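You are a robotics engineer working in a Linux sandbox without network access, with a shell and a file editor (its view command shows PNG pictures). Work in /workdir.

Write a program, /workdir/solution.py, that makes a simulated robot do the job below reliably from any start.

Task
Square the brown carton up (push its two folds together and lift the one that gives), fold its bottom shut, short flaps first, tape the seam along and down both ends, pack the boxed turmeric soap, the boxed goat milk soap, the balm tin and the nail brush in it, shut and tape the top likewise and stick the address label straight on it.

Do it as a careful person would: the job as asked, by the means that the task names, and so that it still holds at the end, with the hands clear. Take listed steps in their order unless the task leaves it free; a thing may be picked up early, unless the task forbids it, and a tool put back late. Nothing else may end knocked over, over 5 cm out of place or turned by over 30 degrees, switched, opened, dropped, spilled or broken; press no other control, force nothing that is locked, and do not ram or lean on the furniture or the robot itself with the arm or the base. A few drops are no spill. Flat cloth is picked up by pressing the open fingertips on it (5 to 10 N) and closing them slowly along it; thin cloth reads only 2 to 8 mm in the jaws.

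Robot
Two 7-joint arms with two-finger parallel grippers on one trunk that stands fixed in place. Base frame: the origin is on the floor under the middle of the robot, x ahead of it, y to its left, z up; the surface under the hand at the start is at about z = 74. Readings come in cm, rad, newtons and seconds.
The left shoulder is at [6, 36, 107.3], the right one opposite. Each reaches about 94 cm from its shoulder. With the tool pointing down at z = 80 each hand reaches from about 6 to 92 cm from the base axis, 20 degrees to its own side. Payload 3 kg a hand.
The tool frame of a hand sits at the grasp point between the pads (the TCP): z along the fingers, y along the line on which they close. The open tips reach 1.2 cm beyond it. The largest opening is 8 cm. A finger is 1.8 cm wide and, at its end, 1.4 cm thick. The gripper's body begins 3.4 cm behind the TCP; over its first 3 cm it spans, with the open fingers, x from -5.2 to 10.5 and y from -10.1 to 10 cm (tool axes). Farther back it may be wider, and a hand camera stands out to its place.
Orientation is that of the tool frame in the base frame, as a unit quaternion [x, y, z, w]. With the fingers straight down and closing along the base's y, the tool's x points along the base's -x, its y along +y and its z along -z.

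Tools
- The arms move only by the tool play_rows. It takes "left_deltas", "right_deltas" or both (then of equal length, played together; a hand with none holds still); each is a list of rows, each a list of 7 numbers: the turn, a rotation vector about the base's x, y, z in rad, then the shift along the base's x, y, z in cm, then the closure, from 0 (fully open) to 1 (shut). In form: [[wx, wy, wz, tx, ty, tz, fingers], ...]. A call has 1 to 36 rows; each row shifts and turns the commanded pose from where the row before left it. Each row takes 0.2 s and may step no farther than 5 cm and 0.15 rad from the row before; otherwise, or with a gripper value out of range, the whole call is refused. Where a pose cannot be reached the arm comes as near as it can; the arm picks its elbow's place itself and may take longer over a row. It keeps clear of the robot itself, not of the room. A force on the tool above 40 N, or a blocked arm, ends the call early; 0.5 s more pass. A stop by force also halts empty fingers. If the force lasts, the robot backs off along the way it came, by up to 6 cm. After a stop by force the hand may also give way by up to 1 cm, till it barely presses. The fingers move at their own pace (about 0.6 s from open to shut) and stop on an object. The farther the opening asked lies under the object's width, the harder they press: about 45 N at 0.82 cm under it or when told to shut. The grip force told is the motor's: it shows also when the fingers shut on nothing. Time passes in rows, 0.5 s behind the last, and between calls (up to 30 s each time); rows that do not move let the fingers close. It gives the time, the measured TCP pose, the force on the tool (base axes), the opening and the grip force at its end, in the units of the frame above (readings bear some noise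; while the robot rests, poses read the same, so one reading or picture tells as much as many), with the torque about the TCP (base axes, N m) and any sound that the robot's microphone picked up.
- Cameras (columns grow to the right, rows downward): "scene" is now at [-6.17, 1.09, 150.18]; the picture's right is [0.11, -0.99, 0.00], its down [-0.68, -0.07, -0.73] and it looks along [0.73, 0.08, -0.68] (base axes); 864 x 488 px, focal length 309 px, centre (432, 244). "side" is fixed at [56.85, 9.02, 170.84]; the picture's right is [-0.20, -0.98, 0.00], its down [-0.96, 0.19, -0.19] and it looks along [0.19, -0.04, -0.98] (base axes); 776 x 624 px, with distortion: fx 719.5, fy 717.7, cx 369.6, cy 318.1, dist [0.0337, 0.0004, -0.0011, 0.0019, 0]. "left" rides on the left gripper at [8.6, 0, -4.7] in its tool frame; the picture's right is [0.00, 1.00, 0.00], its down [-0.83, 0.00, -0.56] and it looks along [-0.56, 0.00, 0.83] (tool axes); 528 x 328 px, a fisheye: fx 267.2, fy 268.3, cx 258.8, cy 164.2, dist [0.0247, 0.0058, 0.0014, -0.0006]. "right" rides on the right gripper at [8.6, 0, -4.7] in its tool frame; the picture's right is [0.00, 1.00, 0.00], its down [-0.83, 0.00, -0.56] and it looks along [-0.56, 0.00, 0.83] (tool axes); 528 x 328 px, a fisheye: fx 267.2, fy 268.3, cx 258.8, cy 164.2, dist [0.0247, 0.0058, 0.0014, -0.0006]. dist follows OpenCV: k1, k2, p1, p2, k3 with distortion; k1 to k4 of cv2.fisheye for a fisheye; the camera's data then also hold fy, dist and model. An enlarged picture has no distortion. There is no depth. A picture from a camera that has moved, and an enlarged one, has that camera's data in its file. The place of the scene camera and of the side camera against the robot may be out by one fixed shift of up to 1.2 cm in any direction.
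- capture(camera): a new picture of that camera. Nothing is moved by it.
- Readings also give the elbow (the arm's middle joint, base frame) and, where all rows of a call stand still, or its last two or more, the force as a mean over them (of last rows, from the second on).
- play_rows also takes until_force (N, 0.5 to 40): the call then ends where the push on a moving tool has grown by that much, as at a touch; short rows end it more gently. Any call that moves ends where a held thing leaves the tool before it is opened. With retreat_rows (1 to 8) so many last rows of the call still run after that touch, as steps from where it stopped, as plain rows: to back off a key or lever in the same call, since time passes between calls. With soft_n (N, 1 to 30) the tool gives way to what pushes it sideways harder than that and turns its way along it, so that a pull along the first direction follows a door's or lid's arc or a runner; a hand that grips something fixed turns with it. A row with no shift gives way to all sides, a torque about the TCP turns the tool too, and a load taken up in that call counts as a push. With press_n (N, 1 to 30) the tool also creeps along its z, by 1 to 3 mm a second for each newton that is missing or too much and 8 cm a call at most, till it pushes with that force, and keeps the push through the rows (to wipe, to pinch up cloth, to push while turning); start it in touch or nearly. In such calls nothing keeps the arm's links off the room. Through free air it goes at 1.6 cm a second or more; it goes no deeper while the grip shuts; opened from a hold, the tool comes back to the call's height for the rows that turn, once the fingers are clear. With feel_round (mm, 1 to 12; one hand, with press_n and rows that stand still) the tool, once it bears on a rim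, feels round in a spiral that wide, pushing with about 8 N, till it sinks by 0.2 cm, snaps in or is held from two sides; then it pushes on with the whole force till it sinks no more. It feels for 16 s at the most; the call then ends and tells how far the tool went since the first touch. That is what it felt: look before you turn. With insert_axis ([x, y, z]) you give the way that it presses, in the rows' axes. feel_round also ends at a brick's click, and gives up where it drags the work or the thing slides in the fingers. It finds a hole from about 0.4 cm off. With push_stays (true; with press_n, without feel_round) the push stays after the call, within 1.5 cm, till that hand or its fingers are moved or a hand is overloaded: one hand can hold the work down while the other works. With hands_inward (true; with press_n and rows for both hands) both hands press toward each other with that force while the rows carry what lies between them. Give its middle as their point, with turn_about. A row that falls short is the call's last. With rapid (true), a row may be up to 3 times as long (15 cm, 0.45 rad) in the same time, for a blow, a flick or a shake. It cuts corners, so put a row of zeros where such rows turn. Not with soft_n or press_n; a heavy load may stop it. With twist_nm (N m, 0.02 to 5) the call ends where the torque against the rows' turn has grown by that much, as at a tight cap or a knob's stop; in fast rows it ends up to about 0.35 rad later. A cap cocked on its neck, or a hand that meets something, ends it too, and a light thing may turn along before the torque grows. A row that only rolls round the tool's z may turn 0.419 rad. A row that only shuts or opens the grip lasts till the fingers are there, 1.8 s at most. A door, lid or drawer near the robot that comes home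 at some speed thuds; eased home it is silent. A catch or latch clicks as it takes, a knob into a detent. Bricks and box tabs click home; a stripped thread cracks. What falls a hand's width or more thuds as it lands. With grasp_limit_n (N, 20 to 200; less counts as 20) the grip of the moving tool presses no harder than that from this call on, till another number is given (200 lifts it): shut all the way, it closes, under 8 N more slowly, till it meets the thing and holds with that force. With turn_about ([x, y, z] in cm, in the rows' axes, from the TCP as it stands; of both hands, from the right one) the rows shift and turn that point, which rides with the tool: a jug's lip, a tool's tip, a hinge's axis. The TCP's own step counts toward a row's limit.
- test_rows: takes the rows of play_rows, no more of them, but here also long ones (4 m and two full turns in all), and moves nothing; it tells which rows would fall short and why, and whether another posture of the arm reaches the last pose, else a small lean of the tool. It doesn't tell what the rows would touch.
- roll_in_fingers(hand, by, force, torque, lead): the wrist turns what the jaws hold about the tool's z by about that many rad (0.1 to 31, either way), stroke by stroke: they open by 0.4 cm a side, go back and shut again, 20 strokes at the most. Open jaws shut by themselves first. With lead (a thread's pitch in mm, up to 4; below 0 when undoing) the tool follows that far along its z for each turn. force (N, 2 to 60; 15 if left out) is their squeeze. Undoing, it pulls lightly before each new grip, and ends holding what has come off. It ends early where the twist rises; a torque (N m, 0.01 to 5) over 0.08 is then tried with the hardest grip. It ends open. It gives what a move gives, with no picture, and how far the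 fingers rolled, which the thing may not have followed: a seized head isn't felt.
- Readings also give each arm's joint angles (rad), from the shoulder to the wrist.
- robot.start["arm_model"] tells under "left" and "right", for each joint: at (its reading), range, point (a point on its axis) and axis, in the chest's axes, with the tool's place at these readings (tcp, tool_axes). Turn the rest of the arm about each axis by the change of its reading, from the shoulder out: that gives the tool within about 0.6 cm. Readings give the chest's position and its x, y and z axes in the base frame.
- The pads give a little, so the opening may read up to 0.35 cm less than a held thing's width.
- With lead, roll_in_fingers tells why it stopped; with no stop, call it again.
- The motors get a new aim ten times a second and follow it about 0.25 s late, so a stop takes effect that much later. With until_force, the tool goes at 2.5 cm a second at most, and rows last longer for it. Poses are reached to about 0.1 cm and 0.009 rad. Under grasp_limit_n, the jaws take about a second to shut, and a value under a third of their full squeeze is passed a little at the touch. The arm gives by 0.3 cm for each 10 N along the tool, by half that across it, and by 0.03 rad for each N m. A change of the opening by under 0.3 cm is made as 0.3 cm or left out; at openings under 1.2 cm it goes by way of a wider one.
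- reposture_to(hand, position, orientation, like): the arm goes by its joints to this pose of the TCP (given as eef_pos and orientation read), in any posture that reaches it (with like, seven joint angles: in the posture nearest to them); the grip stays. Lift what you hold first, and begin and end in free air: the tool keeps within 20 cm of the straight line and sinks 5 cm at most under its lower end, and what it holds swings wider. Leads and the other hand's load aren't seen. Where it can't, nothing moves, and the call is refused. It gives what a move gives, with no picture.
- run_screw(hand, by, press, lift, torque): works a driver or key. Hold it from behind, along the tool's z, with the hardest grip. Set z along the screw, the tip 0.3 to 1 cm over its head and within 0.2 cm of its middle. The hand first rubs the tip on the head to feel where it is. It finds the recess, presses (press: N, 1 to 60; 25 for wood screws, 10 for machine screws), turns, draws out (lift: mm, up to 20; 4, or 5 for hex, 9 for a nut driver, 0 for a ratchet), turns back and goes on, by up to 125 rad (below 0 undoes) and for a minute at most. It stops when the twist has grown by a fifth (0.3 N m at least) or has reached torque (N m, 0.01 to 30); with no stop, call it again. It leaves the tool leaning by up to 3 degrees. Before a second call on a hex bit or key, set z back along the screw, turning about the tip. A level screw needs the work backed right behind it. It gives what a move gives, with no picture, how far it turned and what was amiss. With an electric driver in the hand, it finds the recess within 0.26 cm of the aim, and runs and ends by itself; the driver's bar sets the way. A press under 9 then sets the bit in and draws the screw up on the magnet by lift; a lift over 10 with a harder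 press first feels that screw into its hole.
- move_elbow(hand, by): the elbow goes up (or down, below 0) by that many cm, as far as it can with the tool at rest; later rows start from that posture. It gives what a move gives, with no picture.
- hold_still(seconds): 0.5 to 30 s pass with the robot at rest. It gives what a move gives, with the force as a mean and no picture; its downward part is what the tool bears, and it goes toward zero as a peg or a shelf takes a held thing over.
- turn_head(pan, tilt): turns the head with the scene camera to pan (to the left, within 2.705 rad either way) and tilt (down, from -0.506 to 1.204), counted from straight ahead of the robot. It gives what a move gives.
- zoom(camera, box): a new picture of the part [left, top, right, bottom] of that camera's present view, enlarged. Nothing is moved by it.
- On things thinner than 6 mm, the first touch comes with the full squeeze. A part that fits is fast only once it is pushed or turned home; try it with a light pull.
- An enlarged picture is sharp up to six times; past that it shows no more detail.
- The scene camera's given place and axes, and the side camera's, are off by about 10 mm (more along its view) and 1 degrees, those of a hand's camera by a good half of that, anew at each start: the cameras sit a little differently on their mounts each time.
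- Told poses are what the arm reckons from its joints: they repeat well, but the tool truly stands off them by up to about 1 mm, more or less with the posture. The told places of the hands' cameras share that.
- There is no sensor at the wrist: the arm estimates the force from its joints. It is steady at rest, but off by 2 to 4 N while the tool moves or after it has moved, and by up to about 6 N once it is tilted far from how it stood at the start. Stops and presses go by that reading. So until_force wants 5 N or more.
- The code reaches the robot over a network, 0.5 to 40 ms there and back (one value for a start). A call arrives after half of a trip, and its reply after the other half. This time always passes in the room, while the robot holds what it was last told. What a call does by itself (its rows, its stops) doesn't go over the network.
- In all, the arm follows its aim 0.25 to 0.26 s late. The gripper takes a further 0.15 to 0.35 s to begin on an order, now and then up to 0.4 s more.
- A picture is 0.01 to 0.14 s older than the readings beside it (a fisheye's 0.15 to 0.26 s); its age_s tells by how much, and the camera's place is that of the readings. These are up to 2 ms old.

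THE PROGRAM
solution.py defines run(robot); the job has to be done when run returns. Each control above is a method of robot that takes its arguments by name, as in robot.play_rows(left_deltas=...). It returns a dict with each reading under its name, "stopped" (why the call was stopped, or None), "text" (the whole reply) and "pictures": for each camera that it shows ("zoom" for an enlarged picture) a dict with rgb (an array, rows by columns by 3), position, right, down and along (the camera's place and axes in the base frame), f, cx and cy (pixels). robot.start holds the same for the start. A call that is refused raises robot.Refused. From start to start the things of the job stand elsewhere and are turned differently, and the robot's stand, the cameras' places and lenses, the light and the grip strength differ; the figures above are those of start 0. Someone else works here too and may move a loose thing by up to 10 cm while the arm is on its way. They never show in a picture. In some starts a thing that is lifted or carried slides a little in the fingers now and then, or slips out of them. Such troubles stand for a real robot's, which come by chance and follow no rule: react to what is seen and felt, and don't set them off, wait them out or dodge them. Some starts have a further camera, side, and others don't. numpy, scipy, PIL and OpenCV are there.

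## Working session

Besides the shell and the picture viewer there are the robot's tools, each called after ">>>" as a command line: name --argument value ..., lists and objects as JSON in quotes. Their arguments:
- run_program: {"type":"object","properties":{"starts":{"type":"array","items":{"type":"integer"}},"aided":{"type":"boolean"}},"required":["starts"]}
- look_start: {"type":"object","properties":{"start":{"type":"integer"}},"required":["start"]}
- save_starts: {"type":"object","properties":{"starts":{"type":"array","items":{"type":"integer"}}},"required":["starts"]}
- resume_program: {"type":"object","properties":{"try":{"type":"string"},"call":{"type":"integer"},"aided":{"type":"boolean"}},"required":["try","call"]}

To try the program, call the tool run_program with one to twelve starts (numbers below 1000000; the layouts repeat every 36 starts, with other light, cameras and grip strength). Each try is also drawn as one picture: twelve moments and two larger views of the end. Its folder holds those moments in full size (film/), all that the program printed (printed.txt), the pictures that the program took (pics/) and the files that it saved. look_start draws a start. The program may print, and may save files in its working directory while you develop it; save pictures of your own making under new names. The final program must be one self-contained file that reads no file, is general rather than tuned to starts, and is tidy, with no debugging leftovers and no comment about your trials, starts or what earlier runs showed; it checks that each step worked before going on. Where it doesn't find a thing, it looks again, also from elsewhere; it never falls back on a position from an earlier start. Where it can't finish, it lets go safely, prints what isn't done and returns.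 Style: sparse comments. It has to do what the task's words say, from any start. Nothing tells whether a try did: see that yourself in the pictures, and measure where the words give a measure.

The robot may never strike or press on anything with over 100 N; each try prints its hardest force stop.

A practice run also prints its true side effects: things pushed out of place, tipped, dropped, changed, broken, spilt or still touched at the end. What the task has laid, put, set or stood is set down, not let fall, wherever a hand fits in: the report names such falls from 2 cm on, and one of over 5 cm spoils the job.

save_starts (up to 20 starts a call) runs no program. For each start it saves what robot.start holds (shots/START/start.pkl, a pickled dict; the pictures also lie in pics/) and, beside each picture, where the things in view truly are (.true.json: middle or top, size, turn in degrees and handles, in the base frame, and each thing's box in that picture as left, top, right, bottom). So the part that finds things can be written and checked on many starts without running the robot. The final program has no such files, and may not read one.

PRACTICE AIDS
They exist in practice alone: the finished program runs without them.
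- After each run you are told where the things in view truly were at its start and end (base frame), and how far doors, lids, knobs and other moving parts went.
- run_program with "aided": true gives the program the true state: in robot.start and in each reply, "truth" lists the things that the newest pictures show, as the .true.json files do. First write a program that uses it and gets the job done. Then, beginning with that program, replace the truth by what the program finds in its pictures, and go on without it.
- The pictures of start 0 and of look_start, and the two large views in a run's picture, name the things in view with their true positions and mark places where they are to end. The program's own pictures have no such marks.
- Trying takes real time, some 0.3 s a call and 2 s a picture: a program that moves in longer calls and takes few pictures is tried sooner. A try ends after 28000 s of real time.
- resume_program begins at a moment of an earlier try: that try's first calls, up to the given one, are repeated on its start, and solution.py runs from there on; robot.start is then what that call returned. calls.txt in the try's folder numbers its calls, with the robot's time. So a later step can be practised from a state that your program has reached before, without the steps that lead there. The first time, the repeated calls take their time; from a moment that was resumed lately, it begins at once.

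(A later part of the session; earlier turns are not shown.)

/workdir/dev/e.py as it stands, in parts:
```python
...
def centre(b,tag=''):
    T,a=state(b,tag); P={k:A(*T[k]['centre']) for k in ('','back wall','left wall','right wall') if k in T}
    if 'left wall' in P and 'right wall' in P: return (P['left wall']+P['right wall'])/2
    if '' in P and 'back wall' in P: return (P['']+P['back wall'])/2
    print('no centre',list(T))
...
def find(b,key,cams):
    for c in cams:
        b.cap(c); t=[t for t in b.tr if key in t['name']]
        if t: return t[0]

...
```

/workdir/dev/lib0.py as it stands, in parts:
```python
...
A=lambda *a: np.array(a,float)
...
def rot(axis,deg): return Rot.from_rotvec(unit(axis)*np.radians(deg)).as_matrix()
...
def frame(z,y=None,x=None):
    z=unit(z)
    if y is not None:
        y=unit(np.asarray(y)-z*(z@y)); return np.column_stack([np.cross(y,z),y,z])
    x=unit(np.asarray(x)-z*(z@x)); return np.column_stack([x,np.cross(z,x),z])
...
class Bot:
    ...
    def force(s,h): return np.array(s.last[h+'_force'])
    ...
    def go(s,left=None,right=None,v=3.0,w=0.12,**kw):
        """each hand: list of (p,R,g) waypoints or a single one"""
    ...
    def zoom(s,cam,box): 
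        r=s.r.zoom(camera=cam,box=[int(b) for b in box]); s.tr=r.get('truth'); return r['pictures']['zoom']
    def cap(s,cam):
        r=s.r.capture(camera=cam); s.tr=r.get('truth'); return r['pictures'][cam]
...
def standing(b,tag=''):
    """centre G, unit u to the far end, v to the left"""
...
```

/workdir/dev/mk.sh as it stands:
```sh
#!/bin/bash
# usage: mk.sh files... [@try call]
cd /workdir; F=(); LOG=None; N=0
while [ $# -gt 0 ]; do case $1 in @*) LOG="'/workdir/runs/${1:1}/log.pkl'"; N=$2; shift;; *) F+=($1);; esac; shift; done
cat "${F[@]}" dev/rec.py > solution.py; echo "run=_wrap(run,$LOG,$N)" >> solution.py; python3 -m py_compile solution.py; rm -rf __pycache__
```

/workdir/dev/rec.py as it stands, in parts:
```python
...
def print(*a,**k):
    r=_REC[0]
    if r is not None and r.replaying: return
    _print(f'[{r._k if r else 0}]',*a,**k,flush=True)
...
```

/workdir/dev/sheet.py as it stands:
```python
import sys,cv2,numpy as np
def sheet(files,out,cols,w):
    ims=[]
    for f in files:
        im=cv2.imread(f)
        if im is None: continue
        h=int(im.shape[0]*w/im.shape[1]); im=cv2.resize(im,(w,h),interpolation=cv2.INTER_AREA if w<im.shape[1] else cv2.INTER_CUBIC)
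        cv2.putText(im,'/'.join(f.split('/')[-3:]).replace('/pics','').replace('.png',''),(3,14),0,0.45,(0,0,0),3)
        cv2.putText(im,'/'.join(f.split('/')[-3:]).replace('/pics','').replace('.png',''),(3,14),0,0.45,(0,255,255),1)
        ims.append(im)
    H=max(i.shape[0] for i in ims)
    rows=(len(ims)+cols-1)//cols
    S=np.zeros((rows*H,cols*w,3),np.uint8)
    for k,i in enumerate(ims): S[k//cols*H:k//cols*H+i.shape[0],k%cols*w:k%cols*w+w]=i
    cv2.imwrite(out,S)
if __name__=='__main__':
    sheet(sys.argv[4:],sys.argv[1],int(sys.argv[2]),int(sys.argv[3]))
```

>>> resume_program --try "047_start26" --call 178 --aided true

```text
start 26: the program ran to its end; ended at 655 s after 253 calls; force stops 0; side effects: order label is still touched; picture: runs/056_start26/film.png
truly, at the start (base frame, cm): brown carton middle [68.6, -0.9, 74.2], turned -103.0 degrees; boxed turmeric soap middle [62.9, 23.7, 75.8], turned -96.0 degrees; brown carton inside top [64.5, 0.1, 81.8], turned -103.0 degrees; boxed goat milk soap middle [64.6, 35.6, 75.8], turned -91.0 degrees; balm tin middle [72.7, 21.8, 75.8], turned -98.0 degrees; nail brush middle [74.8, 33.6, 75.9], turned -104.0 degrees; address label middle [88.2, 23.1, 81.5], turned -93.0 degrees; brown carton back bottom flap middle [56.7, -13.5, 75.1], turned to 0.0 degrees (shut 90.0, open 0.0); brown carton front bottom flap middle [60.2, 1.1, 74.2], turned to 0.0 degrees (shut 90.0, open 0.0); brown carton right bottom flap middle [56.3, -17.0, 74.4], turned to -0.0 degrees (shut 90.0, open 0.0); brown carton left bottom flap middle [61.4, 4.4, 74.8], turned to 0.0 degrees (shut 90.0, open 0.0); brown carton back wall middle [65.1, -15.5, 75.1], turned to 178.0 degrees (shut 90.0, open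 0.0); brown carton left wall middle [69.4, 2.5, 74.8], turned to 2.0 degrees (shut 90.0, open 0.0); brown carton back top flap middle [73.5, -17.5, 75.1], turned to 0.0 degrees (shut 90.0, open 0.0); goods mat middle [68.9, 28.9, 74.2], turned -98.0 degrees; brown carton front top flap middle [77.0, -2.9, 74.2], turned to 0.0 degrees (shut 90.0, open 0.0)
truly, at the end (base frame, cm): brown carton middle [67.8, 2.9, 79.0], turned -16.0 degrees; address label middle [67.6, -1.1, 85.3], turned -105.0 degrees; brown carton front top flap middle [66.7, -0.7, 83.8], turned to 90.4 degrees (shut 90.0, open 0.0); brown carton left top flap middle [58.9, -2.4, 83.1], turned to 95.2 degrees (shut 90.0, open 0.0); brown carton back top flap middle [65.3, -8.3, 83.8], turned to 90.4 degrees (shut 90.0, open 0.0); brown carton left wall middle [55.2, -1.6, 79.0], turned to 87.5 degrees (shut 90.0, open 0.0); brown carton right top flap middle [73.1, -6.7, 83.0], turned to 96.5 degrees (shut 90.0, open 0.0); brown carton back wall middle [64.3, -12.0, 79.0], turned to 92.5 degrees (shut 90.0, open 0.0); brown carton right wall middle [76.8, -7.5, 79.0], turned to 87.5 degrees (shut 90.0, open 0.0); goods mat middle [68.8, 28.9, 74.2], turned -98.0 degrees; red tape gun middle [74.4, -40.6, 77.4], turned 7.0 degrees; tape mat middle [75.1, -39.8, 74.2], turned -93.0 degrees; label feeder middle [90.8, 23.0, 77.7], turned -93.0 degrees; carton leaflet middle [106.9, -6.6, 87.3], turned -89.0 degrees
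truly, parts that move: brown carton back bottom flap turns from 90 (shut) to 0 (open) degrees: 0 at the start, 0 to 90.2 on the way, 90 at the end; brown carton front bottom flap turns from 90 (shut) to 0 (open) degrees: 0 at the start, 0 to 90.3 on the way, 90 at the end; brown carton right bottom flap turns from 90 (shut) to 0 (open) degrees: -0 at the start, -0 to 90.3 on the way, 89.7 at the end; brown carton left bottom flap turns from 90 (shut) to 0 (open) degrees: 0 at the start, 0 to 93 on the way, 90.6 at the end; brown carton back wall turns from 90 (shut) to 0 (open) degrees: 178 at the start, 92.5 to 178 on the way, 92.5 at the end; brown carton left wall turns from 90 (shut) to 0 (open) degrees: 2 at the start, 2 to 87.5 on the way, 87.5 at the end; brown carton back top flap turns from 90 (shut) to 0 (open) degrees: 0 at the start, -99 to 90.5 on the way, 90.4 at the end; brown carton front top flap turns from 90 (shut) to 0 (open) degrees: 0 at the start, -97.3 to 90.5 on the way, 90.4 at the end
 5.6 ] M -0.50 w 2.18 Fl [-7.23  1.26 19.9 ] None None [90, 90, 90] [83.5, 116.3] []
[188] corner F [-3.52  5.02 -1.2 ] M 0.20 w 2.2 Fl [-8.02  1.86 20.5 ] None None [90, 90, 90] [81.5, 107.0] []
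[188] [-0.76  0.65  1.33  2.63  2.33  0.9  -1.3 ]
[190] -13.1 F [-4.91  4.42 -2.8 ] M 0.16 w 2.2 Fl [-7.5   1.49 20.  ] None None [90, 90, 90] [81.6, 107.0] []
[192] -12.8 F [-4.59  4.4  -2.6 ] M 0.21 w 2.2 Fl [-7.75  1.63 20.4 ] None None [90, 90, 90] [81.5, 107.1] []
[193]    >> heard: rip
[194] -12.5 F [-7.54  3.45 -2.1 ] M 0.54 w 2.2 Fl [-6.02  0.67 19.5 ] None None [90, 90, 90] [81.4, 107.1] []
[196] -12.3 F [-9.8   4.06 -1.2 ] M 0.67 w 2.2 Fl [-4.53  0.57 18.7 ] None None [90, 90, 90] [81.2, 107.1] []
[197]    >> heard: rip
[198] -4 F [-9.99  2.55 -1.4 ] M 0.62 w 2.21 Fl [-4.7   0.42 19.1 ] None None [90, 90, 90] [78.2, 104.1] []
[199]    >> heard: snap, rip
[200] -7 F [-9.25  2.86 -1.  ] M 0.66 w 2.21 Fl [-4.95  0.56 19.4 ] None None [90, 90, 90] [75.2, 101.1] []
[204] 40 F [-5.68  3.47 -3.8 ] M 0.14 w 2.21 Fl [-4.88  0.68 19.1 ] None None [90, 90] [75.4, 104.9] []
[206] 44 F [-5.32  2.22 -2.1 ] M 0.36 w 2.21 Fl [-4.81  0.81 19.1 ] None None [90, 90] [75.3, 105.8] []
[208] 47 F [-5.83  2.18 -2.9 ] M 0.30 w 2.21 Fl [-4.88  0.68 19.3 ] None None [90, 90] [75.4, 106.5] []
[210] 50 F [-11.05   2.97  -1.1 ] M 0.70 w 2.21 Fl [-4.22  0.56 18.8 ] None None [90, 90] [75.4, 107.2] []
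[212] 53 F [-16.99   3.03   2.9 ] M 0.81 w 2.21 Fl [-0.38 -0.11 16.9 ] None None [90, 90] [75.5, 107.7] []
[214] away F [-4.03  2.07 -2.2 ] M 0.11 w 2.21 Fl [-1.08 -0.21 17.4 ] None None [90, 90] [76.4, 108.6] []
[215]    >> heard: snap
[221] done th 87.5 kB90 kT90 fB90 fT90 lT95 rT97 | in None None | c [68.1, 2.8, 79.0] -16.0 90 Fl [-0.3  0.8 -0.4] Fr [-0.4  1.   0.6]
[224]  th 87.5 kB90 kT90 fB90 fT90 lB91 lT95 rT97 | in None None | c [68.1, 2.8, 79.0] -16.0 90 Fl [-0.3  0.8 -0.4] Fr [-0.4  1.   0.6]
[231] shut [13.53 32.8  82.5 ] -93.0 0 [81.5, 83.5] [ 0.  -0.8  8.9] 0.2
[234] off [ 6.43 31.08 91.8 ] -93.0 51 [87.5, 96.1] [ 0.5 -1.5 -2.5] 0.03
[237] over [ 1.57  3.78 92.3 ] -106.0 51 [88.0, 96.6] [-0.8 -1.8 -1.7] 0.03
[242] (-1, 8) [ 1.6   3.68 88.4 ] -106.0 52 [84.0, 92.7] [-1.6 -2.4 -0.8] 0.03
[245] (-1.5, 6.5) [ 1.79  3.74 87.5 ] -106.0 40 [83.9, 91.2] [-0.6 -1.9 -2.1] 0.03
[248] (-3, 4) [ 0.84  3.78 86.3 ] -106.0 23 [83.9, 88.7] [-0.7 -1.7 -1.8] 0.03
[251] (-4.1, 1.3) [ 0.21  3.81 85.3 ] -105.0 0 [83.9, 86.7] [ 1.6 -2.6  7.7] 0.04
[253] [ 0.97  0.67 -0.3   2.14  0.46 -0.4   1.59]
```

```bash
cd /workdir; grep -n "" runs/056_start26/printed.txt | sed -n '33,125p' | cut -c1-200 | grep -v "^[0-9]*:\[[0-9]*\] \[" | sed 's/th 87.5 //; s/in None None//' | cut -c1-170; ls runs/056_start26/pics/*zoom.png | tail -6
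```

```text
33:[57] over t 370.6 | l [65.29 -6.39 88.93] F [-1.3  2.   0. ] w 5.6 
34:[58] down t 376.1 | l [65.24 -6.36 76.55] F [-1.8  0.  -0.4] w 5.6 
35:[59] flush t 377.5 | l [64.94 -7.52 76.63] F [-1.7  3.7  0.7] w 5.6 
36:[63]  kB90 kT-57 fT-55 lB91 lT-8 rT-7 | in [65.9, -4.7, 74.8] -18.0 | c [68.2, 2.6, 79.0] -18.0 90 Fl [-2.7  0.5 -1.4] Fr [-1.5  2.2 -0.3]
37:[63]    -> -0.32357306111908923 -3.0492294885951146 75.7 -108.0 0
38:[64] goat [64.6 35.6 75.8] -91.0
39:[68] grip t 390.0 | l [64.34 35.66 76.32] F [-1.   0.5  0.7] w 5.6 
41:[70] over t 396.5 | l [65.06 -7.19 88.9 ] F [-1.5  1.4 -0.1] w 5.6 
42:[71] down t 401.0 | l [65.07 -7.13 79.21] F [-0.3  2.7  1.2] w 5.6 
43:[72] flush t 402.3 | l [64.68 -8.2  79.14] F [-2.1  4.2 -2.2] w 5.6 
44:[76]  kB90 kT-56 fT-55 lB91 lT-8 rT-7 | in [65.7, -5.0, 74.8] -18.0 | c [68.1, 2.3, 79.0] -18.0 90 Fl [ 0.5  1.6 -1.3] Fr [1.2 0.4 0.9]
45:[76]    -> -0.26417021556112513 -3.555659446180185 78.3 -108.0 0
46:[77] tin [72.7 21.8 75.8] -98.0
47:[82] grip t 419.4 | l [72.41 21.81 76.64] F [-0.4  0.3 -3.1] w 5.25 
49:[84] over t 425.3 | l [66.97 -1.31 88.78] F [-1.1  0.8 -0.1] w 5.24 
50:[85] down t 430.5 | l [67.09 -1.21 77.26] F [-1.1  2.7  5.2] w 5.24 
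51:[89]  kT-56 fB90 fT-56 lB91 lT-8 rT-7 | in [65.7, -5.0, 74.8] -18.0 | c [68.1, 2.3, 79.0] -18.0 90 Fl [ 0.1  0.3 -2.3] Fr [0.8 2.4 0.3]
52:[89]    -> -0.10905073100583702 4.380708611408329 75.7 -27.0 0
53:[90] brush [74.8 33.6 75.9] -104.0
55:[95] grip t 446.1 | l [74.52 33.65 76.54] F [-0.5  2.6  1.9] w 3.63 
57:[97] over t 452.4 | l [65.18 -7.07 88.73] F [-1.1  1.5  0.1] w 3.58 
58:[98] down t 456.7 | l [65.1  -7.09 81.92] F [-0.6  1.2  3.9] w 3.56 
59:[102]  kB90 kT-56 fB90 fT-56 lB91 lT-8 rT-7 |  | c [68.1, 2.3, 79.0] -18.0 90 Fl [-0.8  1.1 -1. ] Fr [-0.7  1.9 -0.9]
60:[102]    -> -0.2854697017305038 -2.1956791772465083 81.0 -107.0 0
61:[104]  kB90 kT-56 lT-8 rT-7 |  | c [68.1, 2.3, 79.0] -18.0 90 Fl [ 0.1 -1.1 -0.8] Fr [0.  1.3 0.4]
62:[112] dragged kB90 kT-56 fB90 fT-55 lB91 lT36 rB90 rT37 |  | c [68.0, 2.5, 79.0] -16.0 90 Fl [-0.6  2.4  0. ] Fr [-0.1  0.4 -0.4]
63:[113]  kB90 kT-56 fB90 fT-55 lB91 lT36 rB90 rT37 |  | c [68.0, 2.5, 79.0] -16.0 90 Fl [-0.6  2.4  0. ] Fr [-0.1  0.4 -0.4]
64:[116] (2.6, 0) kT-56 fB90 fT-55 lB91 lT84 rB90 rT91 |  | c [68.0, 2.5, 79.0] -16.0 90 Fl [1.8 0.6 8.2] Fr [-1.7  2.2  7.5]
65:[118] (1.6, -3.8) kB90 kT-56 fB90 lB91 lT162 rB90 rT164 |  | c [68.0, 2.5, 79.0] -16.0 90 Fl [ 3.4 -1.   4.9] Fr [-3.7  1.3  3.8]
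66:[121] up kT-56 fB90 fT-55 lB91 lT96 rB90 rT97 |  | c [68.0, 2.6, 79.0] -16.0 90 Fl [ 0.4  0.8 -1.4] Fr [-0.5  0.2  1.2]
67:[125] by kB90 kT-56 fB90 fT-55 lB91 lT96 rT97 |  | c [68.0, 2.6, 79.0] -16.0 90 Fl [-0.8  0.2 -0.2] Fr [0.3 1.2 0.4]
68:[127] half kB90 kT-25 fB90 fT-25 lB91 lT95 rT97 |  | c [68.0, 2.6, 79.0] -16.0 90 Fl [ 0.1  2.9 -1.9] Fr [-0.9  0.4  0.4]
69:[129] 0 kB90 kT-1 fB90 fT0 lB91 lT95 rT97 |  | c [68.0, 2.7, 79.0] -16.0 90 Fl [-0.7  4.4  1. ] Fr [-1.   0.2  0.9]
70:[131] shut kB90 kT90 fB90 fT90 lB91 lT95 rB90 rT97 |  | c [68.0, 2.7, 79.0] -16.0 90 Fl [-2.1  1.7 14.1] Fr [-0.6  3.1 15. ]
71:[134] rel kB90 kT48 fB90 fT49 lB91 lT95 rT97 |  | c [68.0, 2.7, 79.0] -16.0 90 Fl [-0.8  0.7  0.4] Fr [-0.1  3.6  2. ]
72:[141] held kB90 kT89 fB90 fT88 lB91 lT95 rB90 rT97 |  | c [68.0, 2.7, 79.0] -16.0 90 Fl [-0.9 -0.9 11.2] Fr [-0.2  1.  -1.3]
74:[142] again kB90 kT89 fB90 fT88 lB91 lT95 rB90 rT97 |  | c [68.0, 2.7, 79.0] -16.0 90 Fl [-0.9 -0.9 11.2] Fr [-0.2  1.  -1.3]
75:[146] grip handle [ 4.16 -0.04 -0.25] centre [-5.23  1.73 -0.25] 2.18 39.8 [1.8 1.8 0.8] [-0.03, 0.32, 0.01]
76:[150] there handle [ 4.05 -0.05 -0.24] centre [-5.21  1.69 -0.17] 2.2 40.3 [-3.9  3.8 -2.4] [-0.41, -0.04, -0.63]
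77:[152] by F [-4.43  2.37 -1.6 ] M -0.05 w 2.2 Fl [-2.65  0.18 21.  ] None None [90, 90, 91, 90] [76.9, 108.4] []
78:[153]  kB90 kT90 fB90 fT90 lB91 lT95 rB90 rT97 |  | c [68.0, 2.7, 79.0] -16.0 90 Fl [-2.5  0.9 21. ] Fr [-3.6  3.5 -1.6]
79:[155] 13 F [-4.91  3.69 -3.9 ] M 0.08 w 2.2 Fl [-2.56  0.2  21.1 ] None None [90, 90, 91, 90] [76.9, 108.5] []
80:[157] 12.6 F [-4.22  2.02 -2.8 ] M 0.10 w 2.2 Fl [-2.84  0.12 21.3 ] None None [90, 90, 91, 90] [76.9, 108.5] []
81:[159] 12.3 F [-4.55  2.44 -1.4 ] M 0.08 w 2.2 Fl [-2.21  0.09 20.7 ] None None [90, 90, 91, 90] [76.9, 108.4] []
82:[161] 12 F [-3.46  2.65 -3.  ] M -0.01 w 2.2 Fl [-2.68  0.27 21.  ] None None [90, 90, 91, 90] [77.0, 108.5] []
83:[163] 11.7 F [ 0.92  2.97 -3.9 ] M -0.59 w 2.2 Fl [-3.12  0.35 21.2 ] None None [90, 90, 91, 90] [77.1, 108.4] []
84:[165] top F [-0.81  3.93 -2.1 ] M -0.64 w 2.2 Fl [-2.24  0.19 20.8 ] None None [90, 90, 91, 90] [81.1, 112.4] []
85:[166]    >> heard: rip
86:[167] corner F [-5.    2.21  5.7 ] M 0.23 w 2.2 Fl [-1.55 -0.03 20.7 ] None None [90, 90, 91, 90] [83.8, 114.7] []
87:[168]    >> heard: rip
88:[169] 8 F [-4.4   0.82  9.3 ] M 0.03 w 2.2 Fl [-2.71  0.37 21.3 ] None None [90, 90, 91, 90] [83.9, 114.9] []
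89:[170]    >> heard: rip
90:[171] 6 F [-1.61  3.08 10.2 ] M 0.14 w 2.2 Fl [-1.96 -0.04 20.6 ] None None [90, 90, 91, 90] [83.9, 115.0] []
91:[173] lifted F [-1.77  2.92 10.7 ] M 0.21 w 2.2 Fl [-1.1  0.2 -2.9] None None [90, 90, 91, 90] [83.9, 114.9] []
92:[175] side F [-2.98  3.51 11.1 ] M 0.35 w 2.2 Fl [-2.96  2.69  1.5 ] None None [90, 91, 90] [83.9, 114.9] []
94:[178] pressed F [-2.61  4.04  9.9 ] M 0.32 w 2.2 Fl [-8.09  1.74 20.3 ] None None [90, 90, 90] [83.9, 114.9] []
95:[179]    >> heard: rip, rip
96:[180] 0 F [-2.82  2.94  6.9 ] M -0.02 w 2.2 Fl [-7.63  1.56 20.1 ] None None [90, 90, 90] [83.7, 116.1] []
97:[181]    >> heard: rip, rip
98:[182] -5 F [-5.44  3.02  7.3 ] M -0.23 w 2.2 Fl [-8.49  2.04 21.  ] None None [90, 90, 90] [83.6, 116.7] []
99:[183]    >> heard: rip, rip
100:[184] -10 F [-3.19  3.87  5.6 ] M -0.50 w 2.18 Fl [-7.23  1.26 19.9 ] None None [90, 90, 90] [83.5, 116.3] []
101:[188] corner F [-3.52  5.02 -1.2 ] M 0.20 w 2.2 Fl [-8.02  1.86 20.5 ] None None [90, 90, 90] [81.5, 107.0] []
103:[190] -13.1 F [-4.91  4.42 -2.8 ] M 0.16 w 2.2 Fl [-7.5   1.49 20.  ] None None [90, 90, 90] [81.6, 107.0] []
104:[192] -12.8 F [-4.59  4.4  -2.6 ] M 0.21 w 2.2 Fl [-7.75  1.63 20.4 ] None None [90, 90, 90] [81.5, 107.1] []
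105:[193]    >> heard: rip
106:[194] -12.5 F [-7.54  3.45 -2.1 ] M 0.54 w 2.2 Fl [-6.02  0.67 19.5 ] None None [90, 90, 90] [81.4, 107.1] []
107:[196] -12.3 F [-9.8   4.06 -1.2 ] M 0.67 w 2.2 Fl [-4.53  0.57 18.7 ] None None [90, 90, 90] [81.2, 107.1] []
108:[197]    >> heard: rip
109:[198] -4 F [-9.99  2.55 -1.4 ] M 0.62 w 2.21 Fl [-4.7   0.42 19.1 ] None None [90, 90, 90] [78.2, 104.1] []
110:[199]    >> heard: snap, rip
111:[200] -7 F [-9.25  2.86 -1.  ] M 0.66 w 2.21 Fl [-4.95  0.56 19.4 ] None None [90, 90, 90] [75.2, 101.1] []
112:[204] 40 F [-5.68  3.47 -3.8 ] M 0.14 w 2.21 Fl [-4.88  0.68 19.1 ] None None [90, 90] [75.4, 104.9] []
113:[206] 44 F [-5.32  2.22 -2.1 ] M 0.36 w 2.21 Fl [-4.81  0.81 19.1 ] None None [90, 90] [75.3, 105.8] []
114:[208] 47 F [-5.83  2.18 -2.9 ] M 0.30 w 2.21 Fl [-4.88  0.68 19.3 ] None None [90, 90] [75.4, 106.5] []
115:[210] 50 F [-11.05   2.97  -1.1 ] M 0.70 w 2.21 Fl [-4.22  0.56 18.8 ] None None [90, 90] [75.4, 107.2] []
116:[212] 53 F [-16.99   3.03   2.9 ] M 0.81 w 2.21 Fl [-0.38 -0.11 16.9 ] None None [90, 90] [75.5, 107.7] []
117:[214] away F [-4.03  2.07 -2.2 ] M 0.11 w 2.21 Fl [-1.08 -0.21 17.4 ] None None [90, 90] [76.4, 108.6] []
118:[215]    >> heard: snap
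119:[221] done kB90 kT90 fB90 fT90 lT95 rT97 |  | c [68.1, 2.8, 79.0] -16.0 90 Fl [-0.3  0.8 -0.4] Fr [-0.4  1.   0.6]
120:[224]  kB90 kT90 fB90 fT90 lB91 lT95 rT97 |  | c [68.1, 2.8, 79.0] -16.0 90 Fl [-0.3  0.8 -0.4] Fr [-0.4  1.   0.6]
121:[231] shut [13.53 32.8  82.5 ] -93.0 0 [81.5, 83.5] [ 0.  -0.8  8.9] 0.2
122:[234] off [ 6.43 31.08 91.8 ] -93.0 51 [87.5, 96.1] [ 0.5 -1.5 -2.5] 0.03
123:[237] over [ 1.57  3.78 92.3 ] -106.0 51 [88.0, 96.6] [-0.8 -1.8 -1.7] 0.03
124:[242] (-1, 8) [ 1.6   3.68 88.4 ] -106.0 52 [84.0, 92.7] [-1.6 -2.4 -0.8] 0.03
125:[245] (-1.5, 6.5) [ 1.79  3.74 87.5 ] -106.0 40 [83.9, 91.2] [-0.6 -1.9 -2.1] 0.03
runs/056_start26/pics/249_zoom.png
runs/056_start26/pics/420_zoom.png
runs/056_start26/pics/436_zoom.png
runs/056_start26/pics/457_zoom.png
runs/056_start26/pics/473_zoom.png
runs/056_start26/pics/487_zoom.png
```

```bash
cd /workdir; python3 dev/sheet.py dev/s.png 2 700 $(ls runs/056_start26/pics/*zoom.png | tail -5 | sed 1d)
```

```text
(no output)
```

View /workdir/dev/s.png

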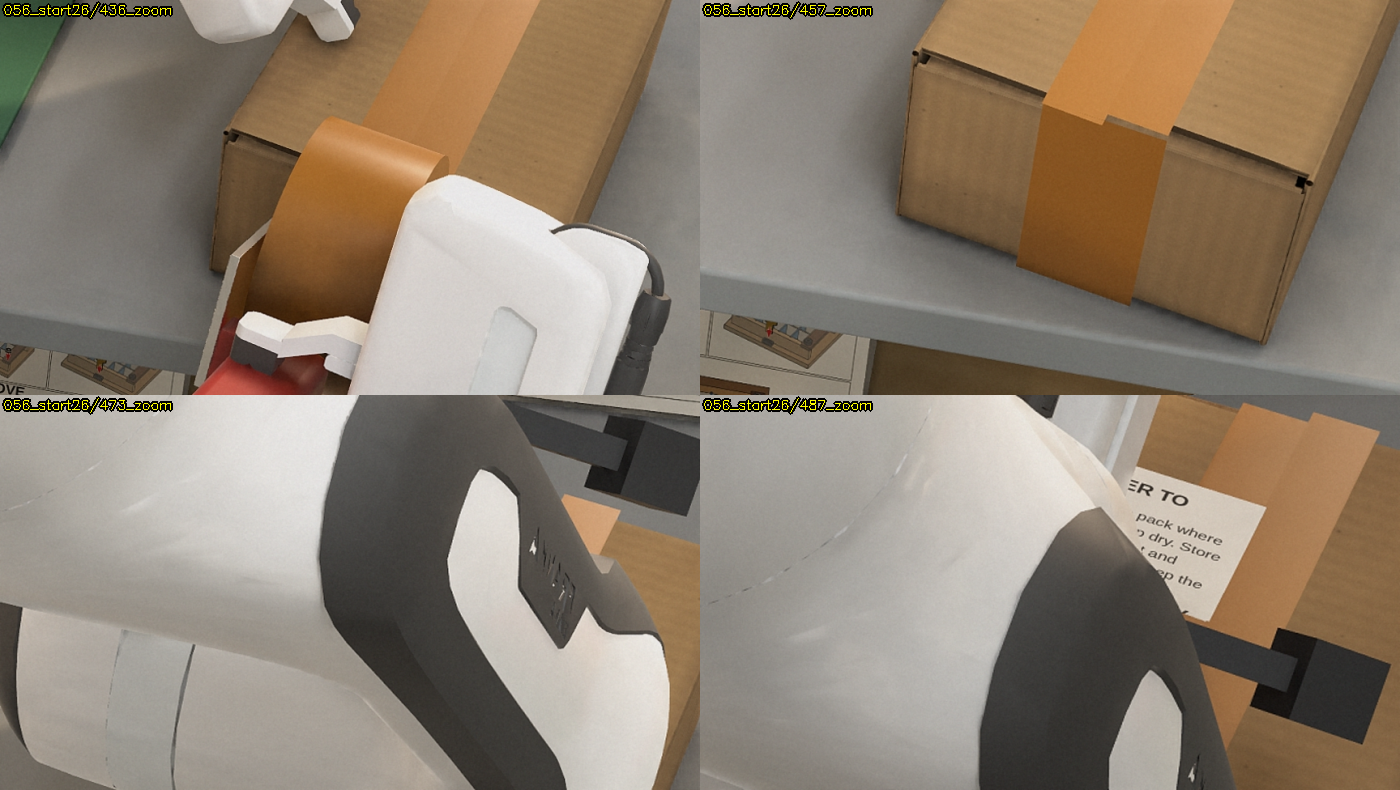

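```bash
cd /workdir; python3 - <<'E'
import cv2,numpy as np
a=cv2.imread('runs/056_start26/pics/457_zoom.png')[80:420,330:640]
a=cv2.resize(a,None,fx=2.2,fy=2.2,interpolation=cv2.INTER_CUBIC).astype(float); a=np.clip((a-a.mean((0,1)))*2.5+128,0,255).astype('uint8')
cv2.imwrite('dev/s.png',a)
E
tail -2 runs/056_start26/calls.txt
```

```text
430 654.8 s capture
431 654.8 s zoom
```

View /workdir/dev/s.png

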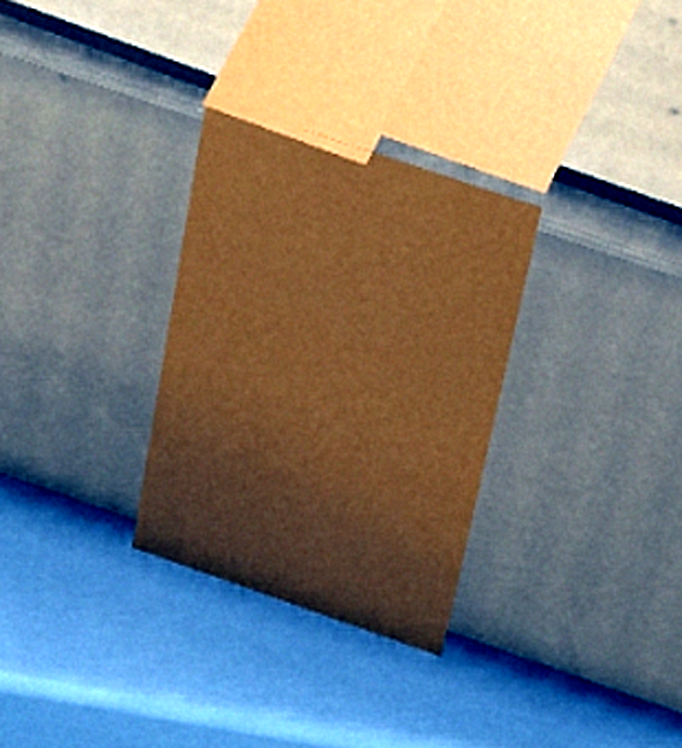

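```bash
cd /workdir; python3 - <<'E'
s=open('/workdir/dev/p1.py').read()
open('/workdir/dev/e.py','w').write(s+'''
def run(robot):
    b=Bot(robot); b.g={'left':1,'right':.5}
    G,u,v=standing(b); G=centre(b)*A(1,1,0)
    T=lambda a,h,w=3.85:G+a*u+w*v+(84+h)*Z
    k=np.radians(62); R=frame(v*np.sin(k)-Z*np.cos(k),x=v*np.cos(k)+Z*np.sin(k))
    def see(tag):
        b.zoom('right',[170,40,350,220]); t=[t for t in b.tr if 'address' in t['name']]; t=t[0] if t else find(b,'address',('side','scene','left'))
        if t: d=A(*t['centre'])-G; print(tag,A(d@u,d@v,d[2]),t['yaw'],t['tilt'],t['foot_top_z'],b.force('left'),b.last['left_width'])
    b.go(right=[(A(58,-30,100),frame(-Z,x=Y))],w=.14)
    k=np.radians(95); R=frame(v*np.sin(k)-Z*np.cos(k),x=v*np.cos(k)+Z*np.sin(k))
    b.go(right=(T(-1,-3,-17),R),w=.14); see('start')
    p=b.p['left']; y=b.R['left'][:,1]; y=y*np.sign(y[2])
    b.go(left=[(p+.5*y+.3*Z,None,.87),(p+y+.3*Z,None,.75)],v=.3); see('open')
    for d in (1,2,3,5):
        b.go(left=(p+y+.3*Z-d*u+.15*d*Z,),v=.4); see(d)
''')
E
dev/mk.sh dev/lib0.py dev/e.py
```

```text
(no output)
```

>>> resume_program --try "056_start26" --call 431 --aided true

```text
start 26: the program ran to its end; ended at 652 s after 15 calls; force stops 5, the hardest at 62 N; side effects: order carton back top is still touched; picture: runs/057_start26/film.png
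truly, at the start (base frame, cm): brown carton middle [68.6, -0.9, 74.2], turned -103.0 degrees; boxed turmeric soap middle [62.9, 23.7, 75.8], turned -96.0 degrees; brown carton inside top [64.5, 0.1, 81.8], turned -103.0 degrees; boxed goat milk soap middle [64.6, 35.6, 75.8], turned -91.0 degrees; balm tin middle [72.7, 21.8, 75.8], turned -98.0 degrees; nail brush middle [74.8, 33.6, 75.9], turned -104.0 degrees; address label middle [88.2, 23.1, 81.5], turned -93.0 degrees; brown carton back bottom flap middle [56.7, -13.5, 75.1], turned to 0.0 degrees (shut 90.0, open 0.0); brown carton front bottom flap middle [60.2, 1.1, 74.2], turned to 0.0 degrees (shut 90.0, open 0.0); brown carton right bottom flap middle [56.3, -17.0, 74.4], turned to -0.0 degrees (shut 90.0, open 0.0); brown carton left bottom flap middle [61.4, 4.4, 74.8], turned to 0.0 degrees (shut 90.0, open 0.0); brown carton back wall middle [65.1, -15.5, 75.1], turned to 178.0 degrees (shut 90.0, open 0.0); brown carton left wall middle [69.4, 2.5, 74.8], turned to 2.0 degrees (shut 90.0, open 0.0); brown carton back top flap middle [73.5, -17.5, 75.1], turned to 0.0 degrees (shut 90.0, open 0.0); goods mat middle [68.9, 28.9, 74.2], turned -98.0 degrees; brown carton front top flap middle [77.0, -2.9, 74.2], turned to 0.0 degrees (shut 90.0, open 0.0)
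truly, at the end (base frame, cm): brown carton middle [61.2, -14.4, 88.6], turned -55.0 degrees; boxed turmeric soap middle [57.1, -17.3, 78.4], turned -144.0 degrees; brown carton inside top [59.5, -15.7, 80.2], turned -55.0 degrees; boxed goat milk soap middle [55.5, -18.6, 79.9], turned -145.0 degrees; balm tin middle [72.2, 22.9, 75.8], turned -84.0 degrees; nail brush middle [74.8, 33.6, 75.9], turned -104.0 degrees; address label middle [88.2, 23.1, 81.5], turned -93.0 degrees; brown carton back top flap middle [47.2, -25.1, 79.5], turned to -60.2 degrees (shut 90.0, open 0.0); brown carton back wall middle [53.0, -21.0, 77.4], turned to 92.5 degrees (shut 90.0, open 0.0); brown carton right top flap middle [58.4, -25.8, 86.2], turned to 83.9 degrees (shut 90.0, open 0.0); brown carton left top flap middle [47.5, -13.6, 88.2], turned to 35.8 degrees (shut 90.0, open 0.0); brown carton front top flap middle [57.4, -17.1, 95.6], turned to -30.0 degrees (shut 90.0, open 0.0); brown carton back bottom flap middle [58.0, -17.4, 76.9], turned to 90.0 degrees (shut 90.0, open 0.0); brown carton left wall middle [50.6, -8.6, 83.0], turned to 87.5 degrees (shut 90.0, open 0.0); brown carton right wall middle [63.6, -26.8, 83.0], turned to 87.5 degrees (shut 90.0, open 0.0); brown carton right bottom flap middle [64.0, -21.9, 79.9], turned to 89.7 degrees (shut 90.0, open 0.0)
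truly, parts that move: brown carton back bottom flap turns from 90 (shut) to 0 (open) degrees: 0 at the start, 0 to 90.2 on the way, 90 at the end; brown carton front bottom flap turns from 90 (shut) to 0 (open) degrees: 0 at the start, 0 to 90.3 on the way, 90 at the end; brown carton right bottom flap turns from 90 (shut) to 0 (open) degrees: -0 at the start, -0 to 90.3 on the way, 89.7 at the end; brown carton left bottom flap turns from 90 (shut) to 0 (open) degrees: 0 at the start, 0 to 93 on the way, 90.3 at the end; brown carton back wall turns from 90 (shut) to 0 (open) degrees: 178 at the start, 92.5 to 178 on the way, 92.5 at the end; brown carton left wall turns from 90 (shut) to 0 (open) degrees: 2 at the start, 2 to 87.5 on the way, 87.5 at the end; brown carton back top flap turns from 90 (shut) to 0 (open) degrees: 0 at the start, -104.2 to 0.5 on the way, -60.2 at the end; brown carton front top flap turns from 90 (shut) to 0 (open) degrees: 0 at the start, -97.3 to 0.6 on the way, -30 at the end
[1]  th 87.5 kT-56 fT-30 lT36 rT84 | in [60.9, -14.7, 74.8] -52.0 | c [66.9, -10.0, 79.0] -52.0 90 Fl [-3.3  0.6  2. ] Fr [-1.8  1.1  0.2]
[2]  th 87.5 kT-56 fT-30 lT36 rT84 | in [60.9, -14.7, 74.8] -52.0 | c [66.9, -10.0, 79.0] -52.0 90 Fl [-3.3  0.6  2. ] Fr [-1.8  1.1  0.2]
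[3]    >> hardest press of base, trunk or arm so far: 39 N
[4]    >> hardest press of base, trunk or arm so far: 39 N
[5] start [-13.34  44.81  81.5 ] -93.0 0 [81.4, 81.6] [-2.4  1.7  2.2] 0.01
[6]    >> hardest press of base, trunk or arm so far: 39 N
[7] open [-13.34  44.81  81.5 ] -93.0 0 [81.4, 81.6] [-0.4  0.4 -0.9] 2.02
[8]    >> hardest press of base, trunk or arm so far: 39 N
[9] 1 [-13.34  44.81  81.5 ] -93.0 0 [81.4, 81.6] [-0.8  0.6  1.7] 2.02
[10]    >> hardest press of base, trunk or arm so far: 39 N
[11] 2 [-13.34  44.81  81.5 ] -93.0 0 [81.4, 81.6] [-2.  -0.5  1. ] 2.02
[12]    >> hardest press of base, trunk or arm so far: 39 N
[13] 3 [-13.34  44.81  81.5 ] -93.0 0 [81.4, 81.6] [-1.1  1.7  1.2] 2.02
[14]    >> hardest press of base, trunk or arm so far: 39 N
[15] 5 [-13.34  44.81  81.5 ] -93.0 0 [81.4, 81.6] [-3.4  0.3  0.7] 2.02
```

```bash
cd /workdir; cat > dev/e.py <<'E'
def find(b,key,cams):
    for c in cams:
        b.cap(c); t=[t for t in b.tr if key in t['name']]
        if t: return t[0]
def run(robot):
    b=Bot(robot); t=[t for t in robot.start['truth'] if 'label' in t['name']][0]; c=A(*t['centre'])
    e=rot(Z,t['yaw']+90)@X; E=c-5.7*e; u=rot(Z,-13)@X; v=np.cross(Z,u); G=A(64.5,-3,0)
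    T=lambda a,h,w=0:G+a*u+w*v+(75.1+h)*Z
    def hand(tip,e,phi,g):
        k=np.radians(phi); R=frame(e*np.cos(k)-Z*np.sin(k),x=-np.cross(Z,e)); return (tip-1.2*R[:,2],R,g)
    def see(tag):
        b.zoom('right',[170,60,350,240]); t=[t for t in b.tr if 'address' in t['name']]; t=t[0] if t else find(b,'address',('side','scene','left'))
        if t: d=A(*t['centre'])-G; print(tag,A(d@u,d@v,d[2]),t['yaw'],t['tilt'],t['foot_top_z'],b.force('left'),b.last['left_width'])
    b.go(left=[(A(60,26,102),frame(-Z,x=-Y))],right=[(A(58,-34,100),frame(-Z,x=Y))],w=.14)
    k=np.radians(55); R=frame(v*np.sin(k)-Z*np.cos(k),x=v*np.cos(k)+Z*np.sin(k))
    b.go(left=[hand(E-4*e+8*Z,e,48,.6),hand(E-2*e+.6*Z,e,48,.6)],w=.14)
    b.go(left=hand(E+1.3*e+.7*Z,e,48,.6),v=.7); b.go(left=(None,None,1)); print(b.force('left'))
    b.go(left=[hand(E+d*e+h*Z,e,48,1) for d,h in ((1.6,1.5),(2.5,4),(3,7),(2,10),(-4,14))],v=.8)
    b.go(left=hand(T(-1,14),u,40,1),v=2)
    k=np.radians(88); R=frame(v*np.sin(k)-Z*np.cos(k),x=v*np.cos(k)+Z*np.sin(k))
    b.go(right=(T(-1,5,-24),R),w=.14)
    b.go(left=[hand(T(a,h),u,phi,1) for a,h,phi in ((-1,8,45),(-1.5,6.5,45),(-3,4,47),(-4.1,1.5,50))],v=.6); see('laid')
    p=b.p['left']; y=b.R['left'][:,1]; y=y*np.sign(y[2])
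    b.go(left=[(p+.5*y,None,.87),(p+y,None,.75)],v=.3); see('open')
    for d in (1,2,3,5):
        b.go(left=(p+y-d*u+.15*d*Z,),v=.4); see(d)
    b.go(left=(p+y-6*u+8*Z,)); see('up')
E
dev/mk.sh dev/lib0.py dev/e.py
```

```text
(no output)
```

>>> run_program --starts '[26]' --aided true

```text
start 26: the program ran to its end; ended at 34 s after 21 calls; force stops 0; side effects: order label is still touched; picture: runs/058_start26/film.png
truly, at the start (base frame, cm): brown carton middle [68.6, -0.9, 74.2], turned -103.0 degrees; boxed turmeric soap middle [62.9, 23.7, 75.8], turned -96.0 degrees; brown carton inside top [64.5, 0.1, 81.8], turned -103.0 degrees; boxed goat milk soap middle [64.6, 35.6, 75.8], turned -91.0 degrees; balm tin middle [72.7, 21.8, 75.8], turned -98.0 degrees; nail brush middle [74.8, 33.6, 75.9], turned -104.0 degrees; address label middle [88.2, 23.1, 81.5], turned -93.0 degrees; brown carton back bottom flap middle [56.7, -13.5, 75.1], turned to 0.0 degrees (shut 90.0, open 0.0); brown carton front bottom flap middle [60.2, 1.1, 74.2], turned to 0.0 degrees (shut 90.0, open 0.0); brown carton right bottom flap middle [56.3, -17.0, 74.4], turned to -0.0 degrees (shut 90.0, open 0.0); brown carton left bottom flap middle [61.4, 4.4, 74.8], turned to 0.0 degrees (shut 90.0, open 0.0); brown carton back wall middle [65.1, -15.5, 75.1], turned to 178.0 degrees (shut 90.0, open 0.0); brown carton left wall middle [69.4, 2.5, 74.8], turned to 2.0 degrees (shut 90.0, open 0.0); brown carton back top flap middle [73.5, -17.5, 75.1], turned to 0.0 degrees (shut 90.0, open 0.0); goods mat middle [68.9, 28.9, 74.2], turned -98.0 degrees; brown carton front top flap middle [77.0, -2.9, 74.2], turned to 0.0 degrees (shut 90.0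, open 0.0)
truly, at the end (base frame, cm): brown carton middle [56.4, 2.5, 74.2], turned -79.0 degrees; boxed turmeric soap middle [62.9, 23.7, 75.8], turned -96.0 degrees; brown carton inside top [52.2, 1.7, 81.8], turned -79.0 degrees; boxed goat milk soap middle [64.6, 35.6, 75.8], turned -91.0 degrees; balm tin middle [72.7, 21.8, 75.8], turned -98.0 degrees; nail brush middle [74.8, 33.6, 75.9], turned -104.0 degrees; address label middle [57.4, -0.3, 80.3], turned -78.0 degrees; brown carton right wall middle [60.0, -15.6, 74.4], turned to 2.0 degrees (shut 90.0, open 0.0); brown carton right bottom flap middle [51.9, -17.2, 74.4], turned to -0.0 degrees (shut 90.0, open 0.0); brown carton left wall middle [55.7, 6.0, 74.8], turned to 2.0 degrees (shut 90.0, open 0.0); brown carton front bottom flap middle [47.9, 0.9, 74.2], turned to -0.0 degrees (shut 90.0, open 0.0); brown carton left bottom flap middle [47.6, 4.4, 74.8], turned to 0.4 degrees (shut 90.0, open 0.0); brown carton back wall middle [59.3, -12.2, 75.1], turned to 178.0 degrees (shut 90.0, open 0.0); brown carton back bottom flap middle [50.8, -13.8, 75.1], turned to 0.5 degrees (shut 90.0, open 0.0); brown carton front top flap middle [64.8, 4.2, 74.2], turned to 0.0 degrees (shut 90.0, open 0.0); brown carton left top flap middle [63.8, 7.6, 74.8], turned to 0.0 degrees (shut 90.0, open 0.0)
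truly, parts that move: brown carton back bottom flap turns from 90 (shut) to 0 (open) degrees: 0 at the start, 0 to 0.5 on the way, 0.5 at the end; brown carton front bottom flap turns from 90 (shut) to 0 (open) degrees: 0 at the start, 0 to 0 on the way, -0 at the end; brown carton right bottom flap turns from 90 (shut) to 0 (open) degrees: -0 at the start, -0 to -0 on the way, -0 at the end; brown carton left bottom flap turns from 90 (shut) to 0 (open) degrees: 0 at the start, 0 to 0.4 on the way, 0.4 at the end; brown carton back wall turns from 90 (shut) to 0 (open) degrees: 178 at the start, 178 to 178 on the way, 178 at the end; brown carton left wall turns from 90 (shut) to 0 (open) degrees: 2 at the start, 2 to 2 on the way, 2 at the end; brown carton back top flap turns from 90 (shut) to 0 (open) degrees: 0 at the start, 0 to 0 on the way, 0 at the end; brown carton front top flap turns from 90 (shut) to 0 (open) degrees: 0 at the start, 0 to 0 on the way, 0 at the end
[4] [ 3.1 -2.4  9.7]
[9] laid [ 0.53 -0.08 76.6 ] -103.0 1 [75.2, 78.0] [ 1.1  0.7 11.5] 0.03
[11] open [ 0.63 -0.06 76.3 ] -103.0 1 [75.1, 77.5] [-1.4 -1.1 -1.9] 2.04
[13] 1 [-0.22  0.05 76.4 ] -102.0 15 [75.1, 77.6] [-0.3 -1.6 -2.2] 2.03
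[15] 2 [-1.18  0.24 76.5 ] -100.0 15 [75.1, 77.8] [-0.3 -0.5 -2. ] 2.03
[17] 3 [-2.13  0.33 76.5 ] -98.0 17 [75.1, 77.9] [-0.4 -2.8 -1.5] 2.03
[19] 5 [-4.14  0.58 76.6 ] -95.0 19 [75.1, 78.2] [-0.7 -0.1 -2.1] 2.03
[21] up [-7.53  1.03 80.3 ] -78.0 62 [75.2, 85.4] [-1.5 -1.9 -2.1] 2.03
```

```bash
cd /workdir; python3 dev/sheet.py dev/s.png 4 390 $(ls runs/058_start26/pics/*zoom.png)
```

```text
(no output)
```

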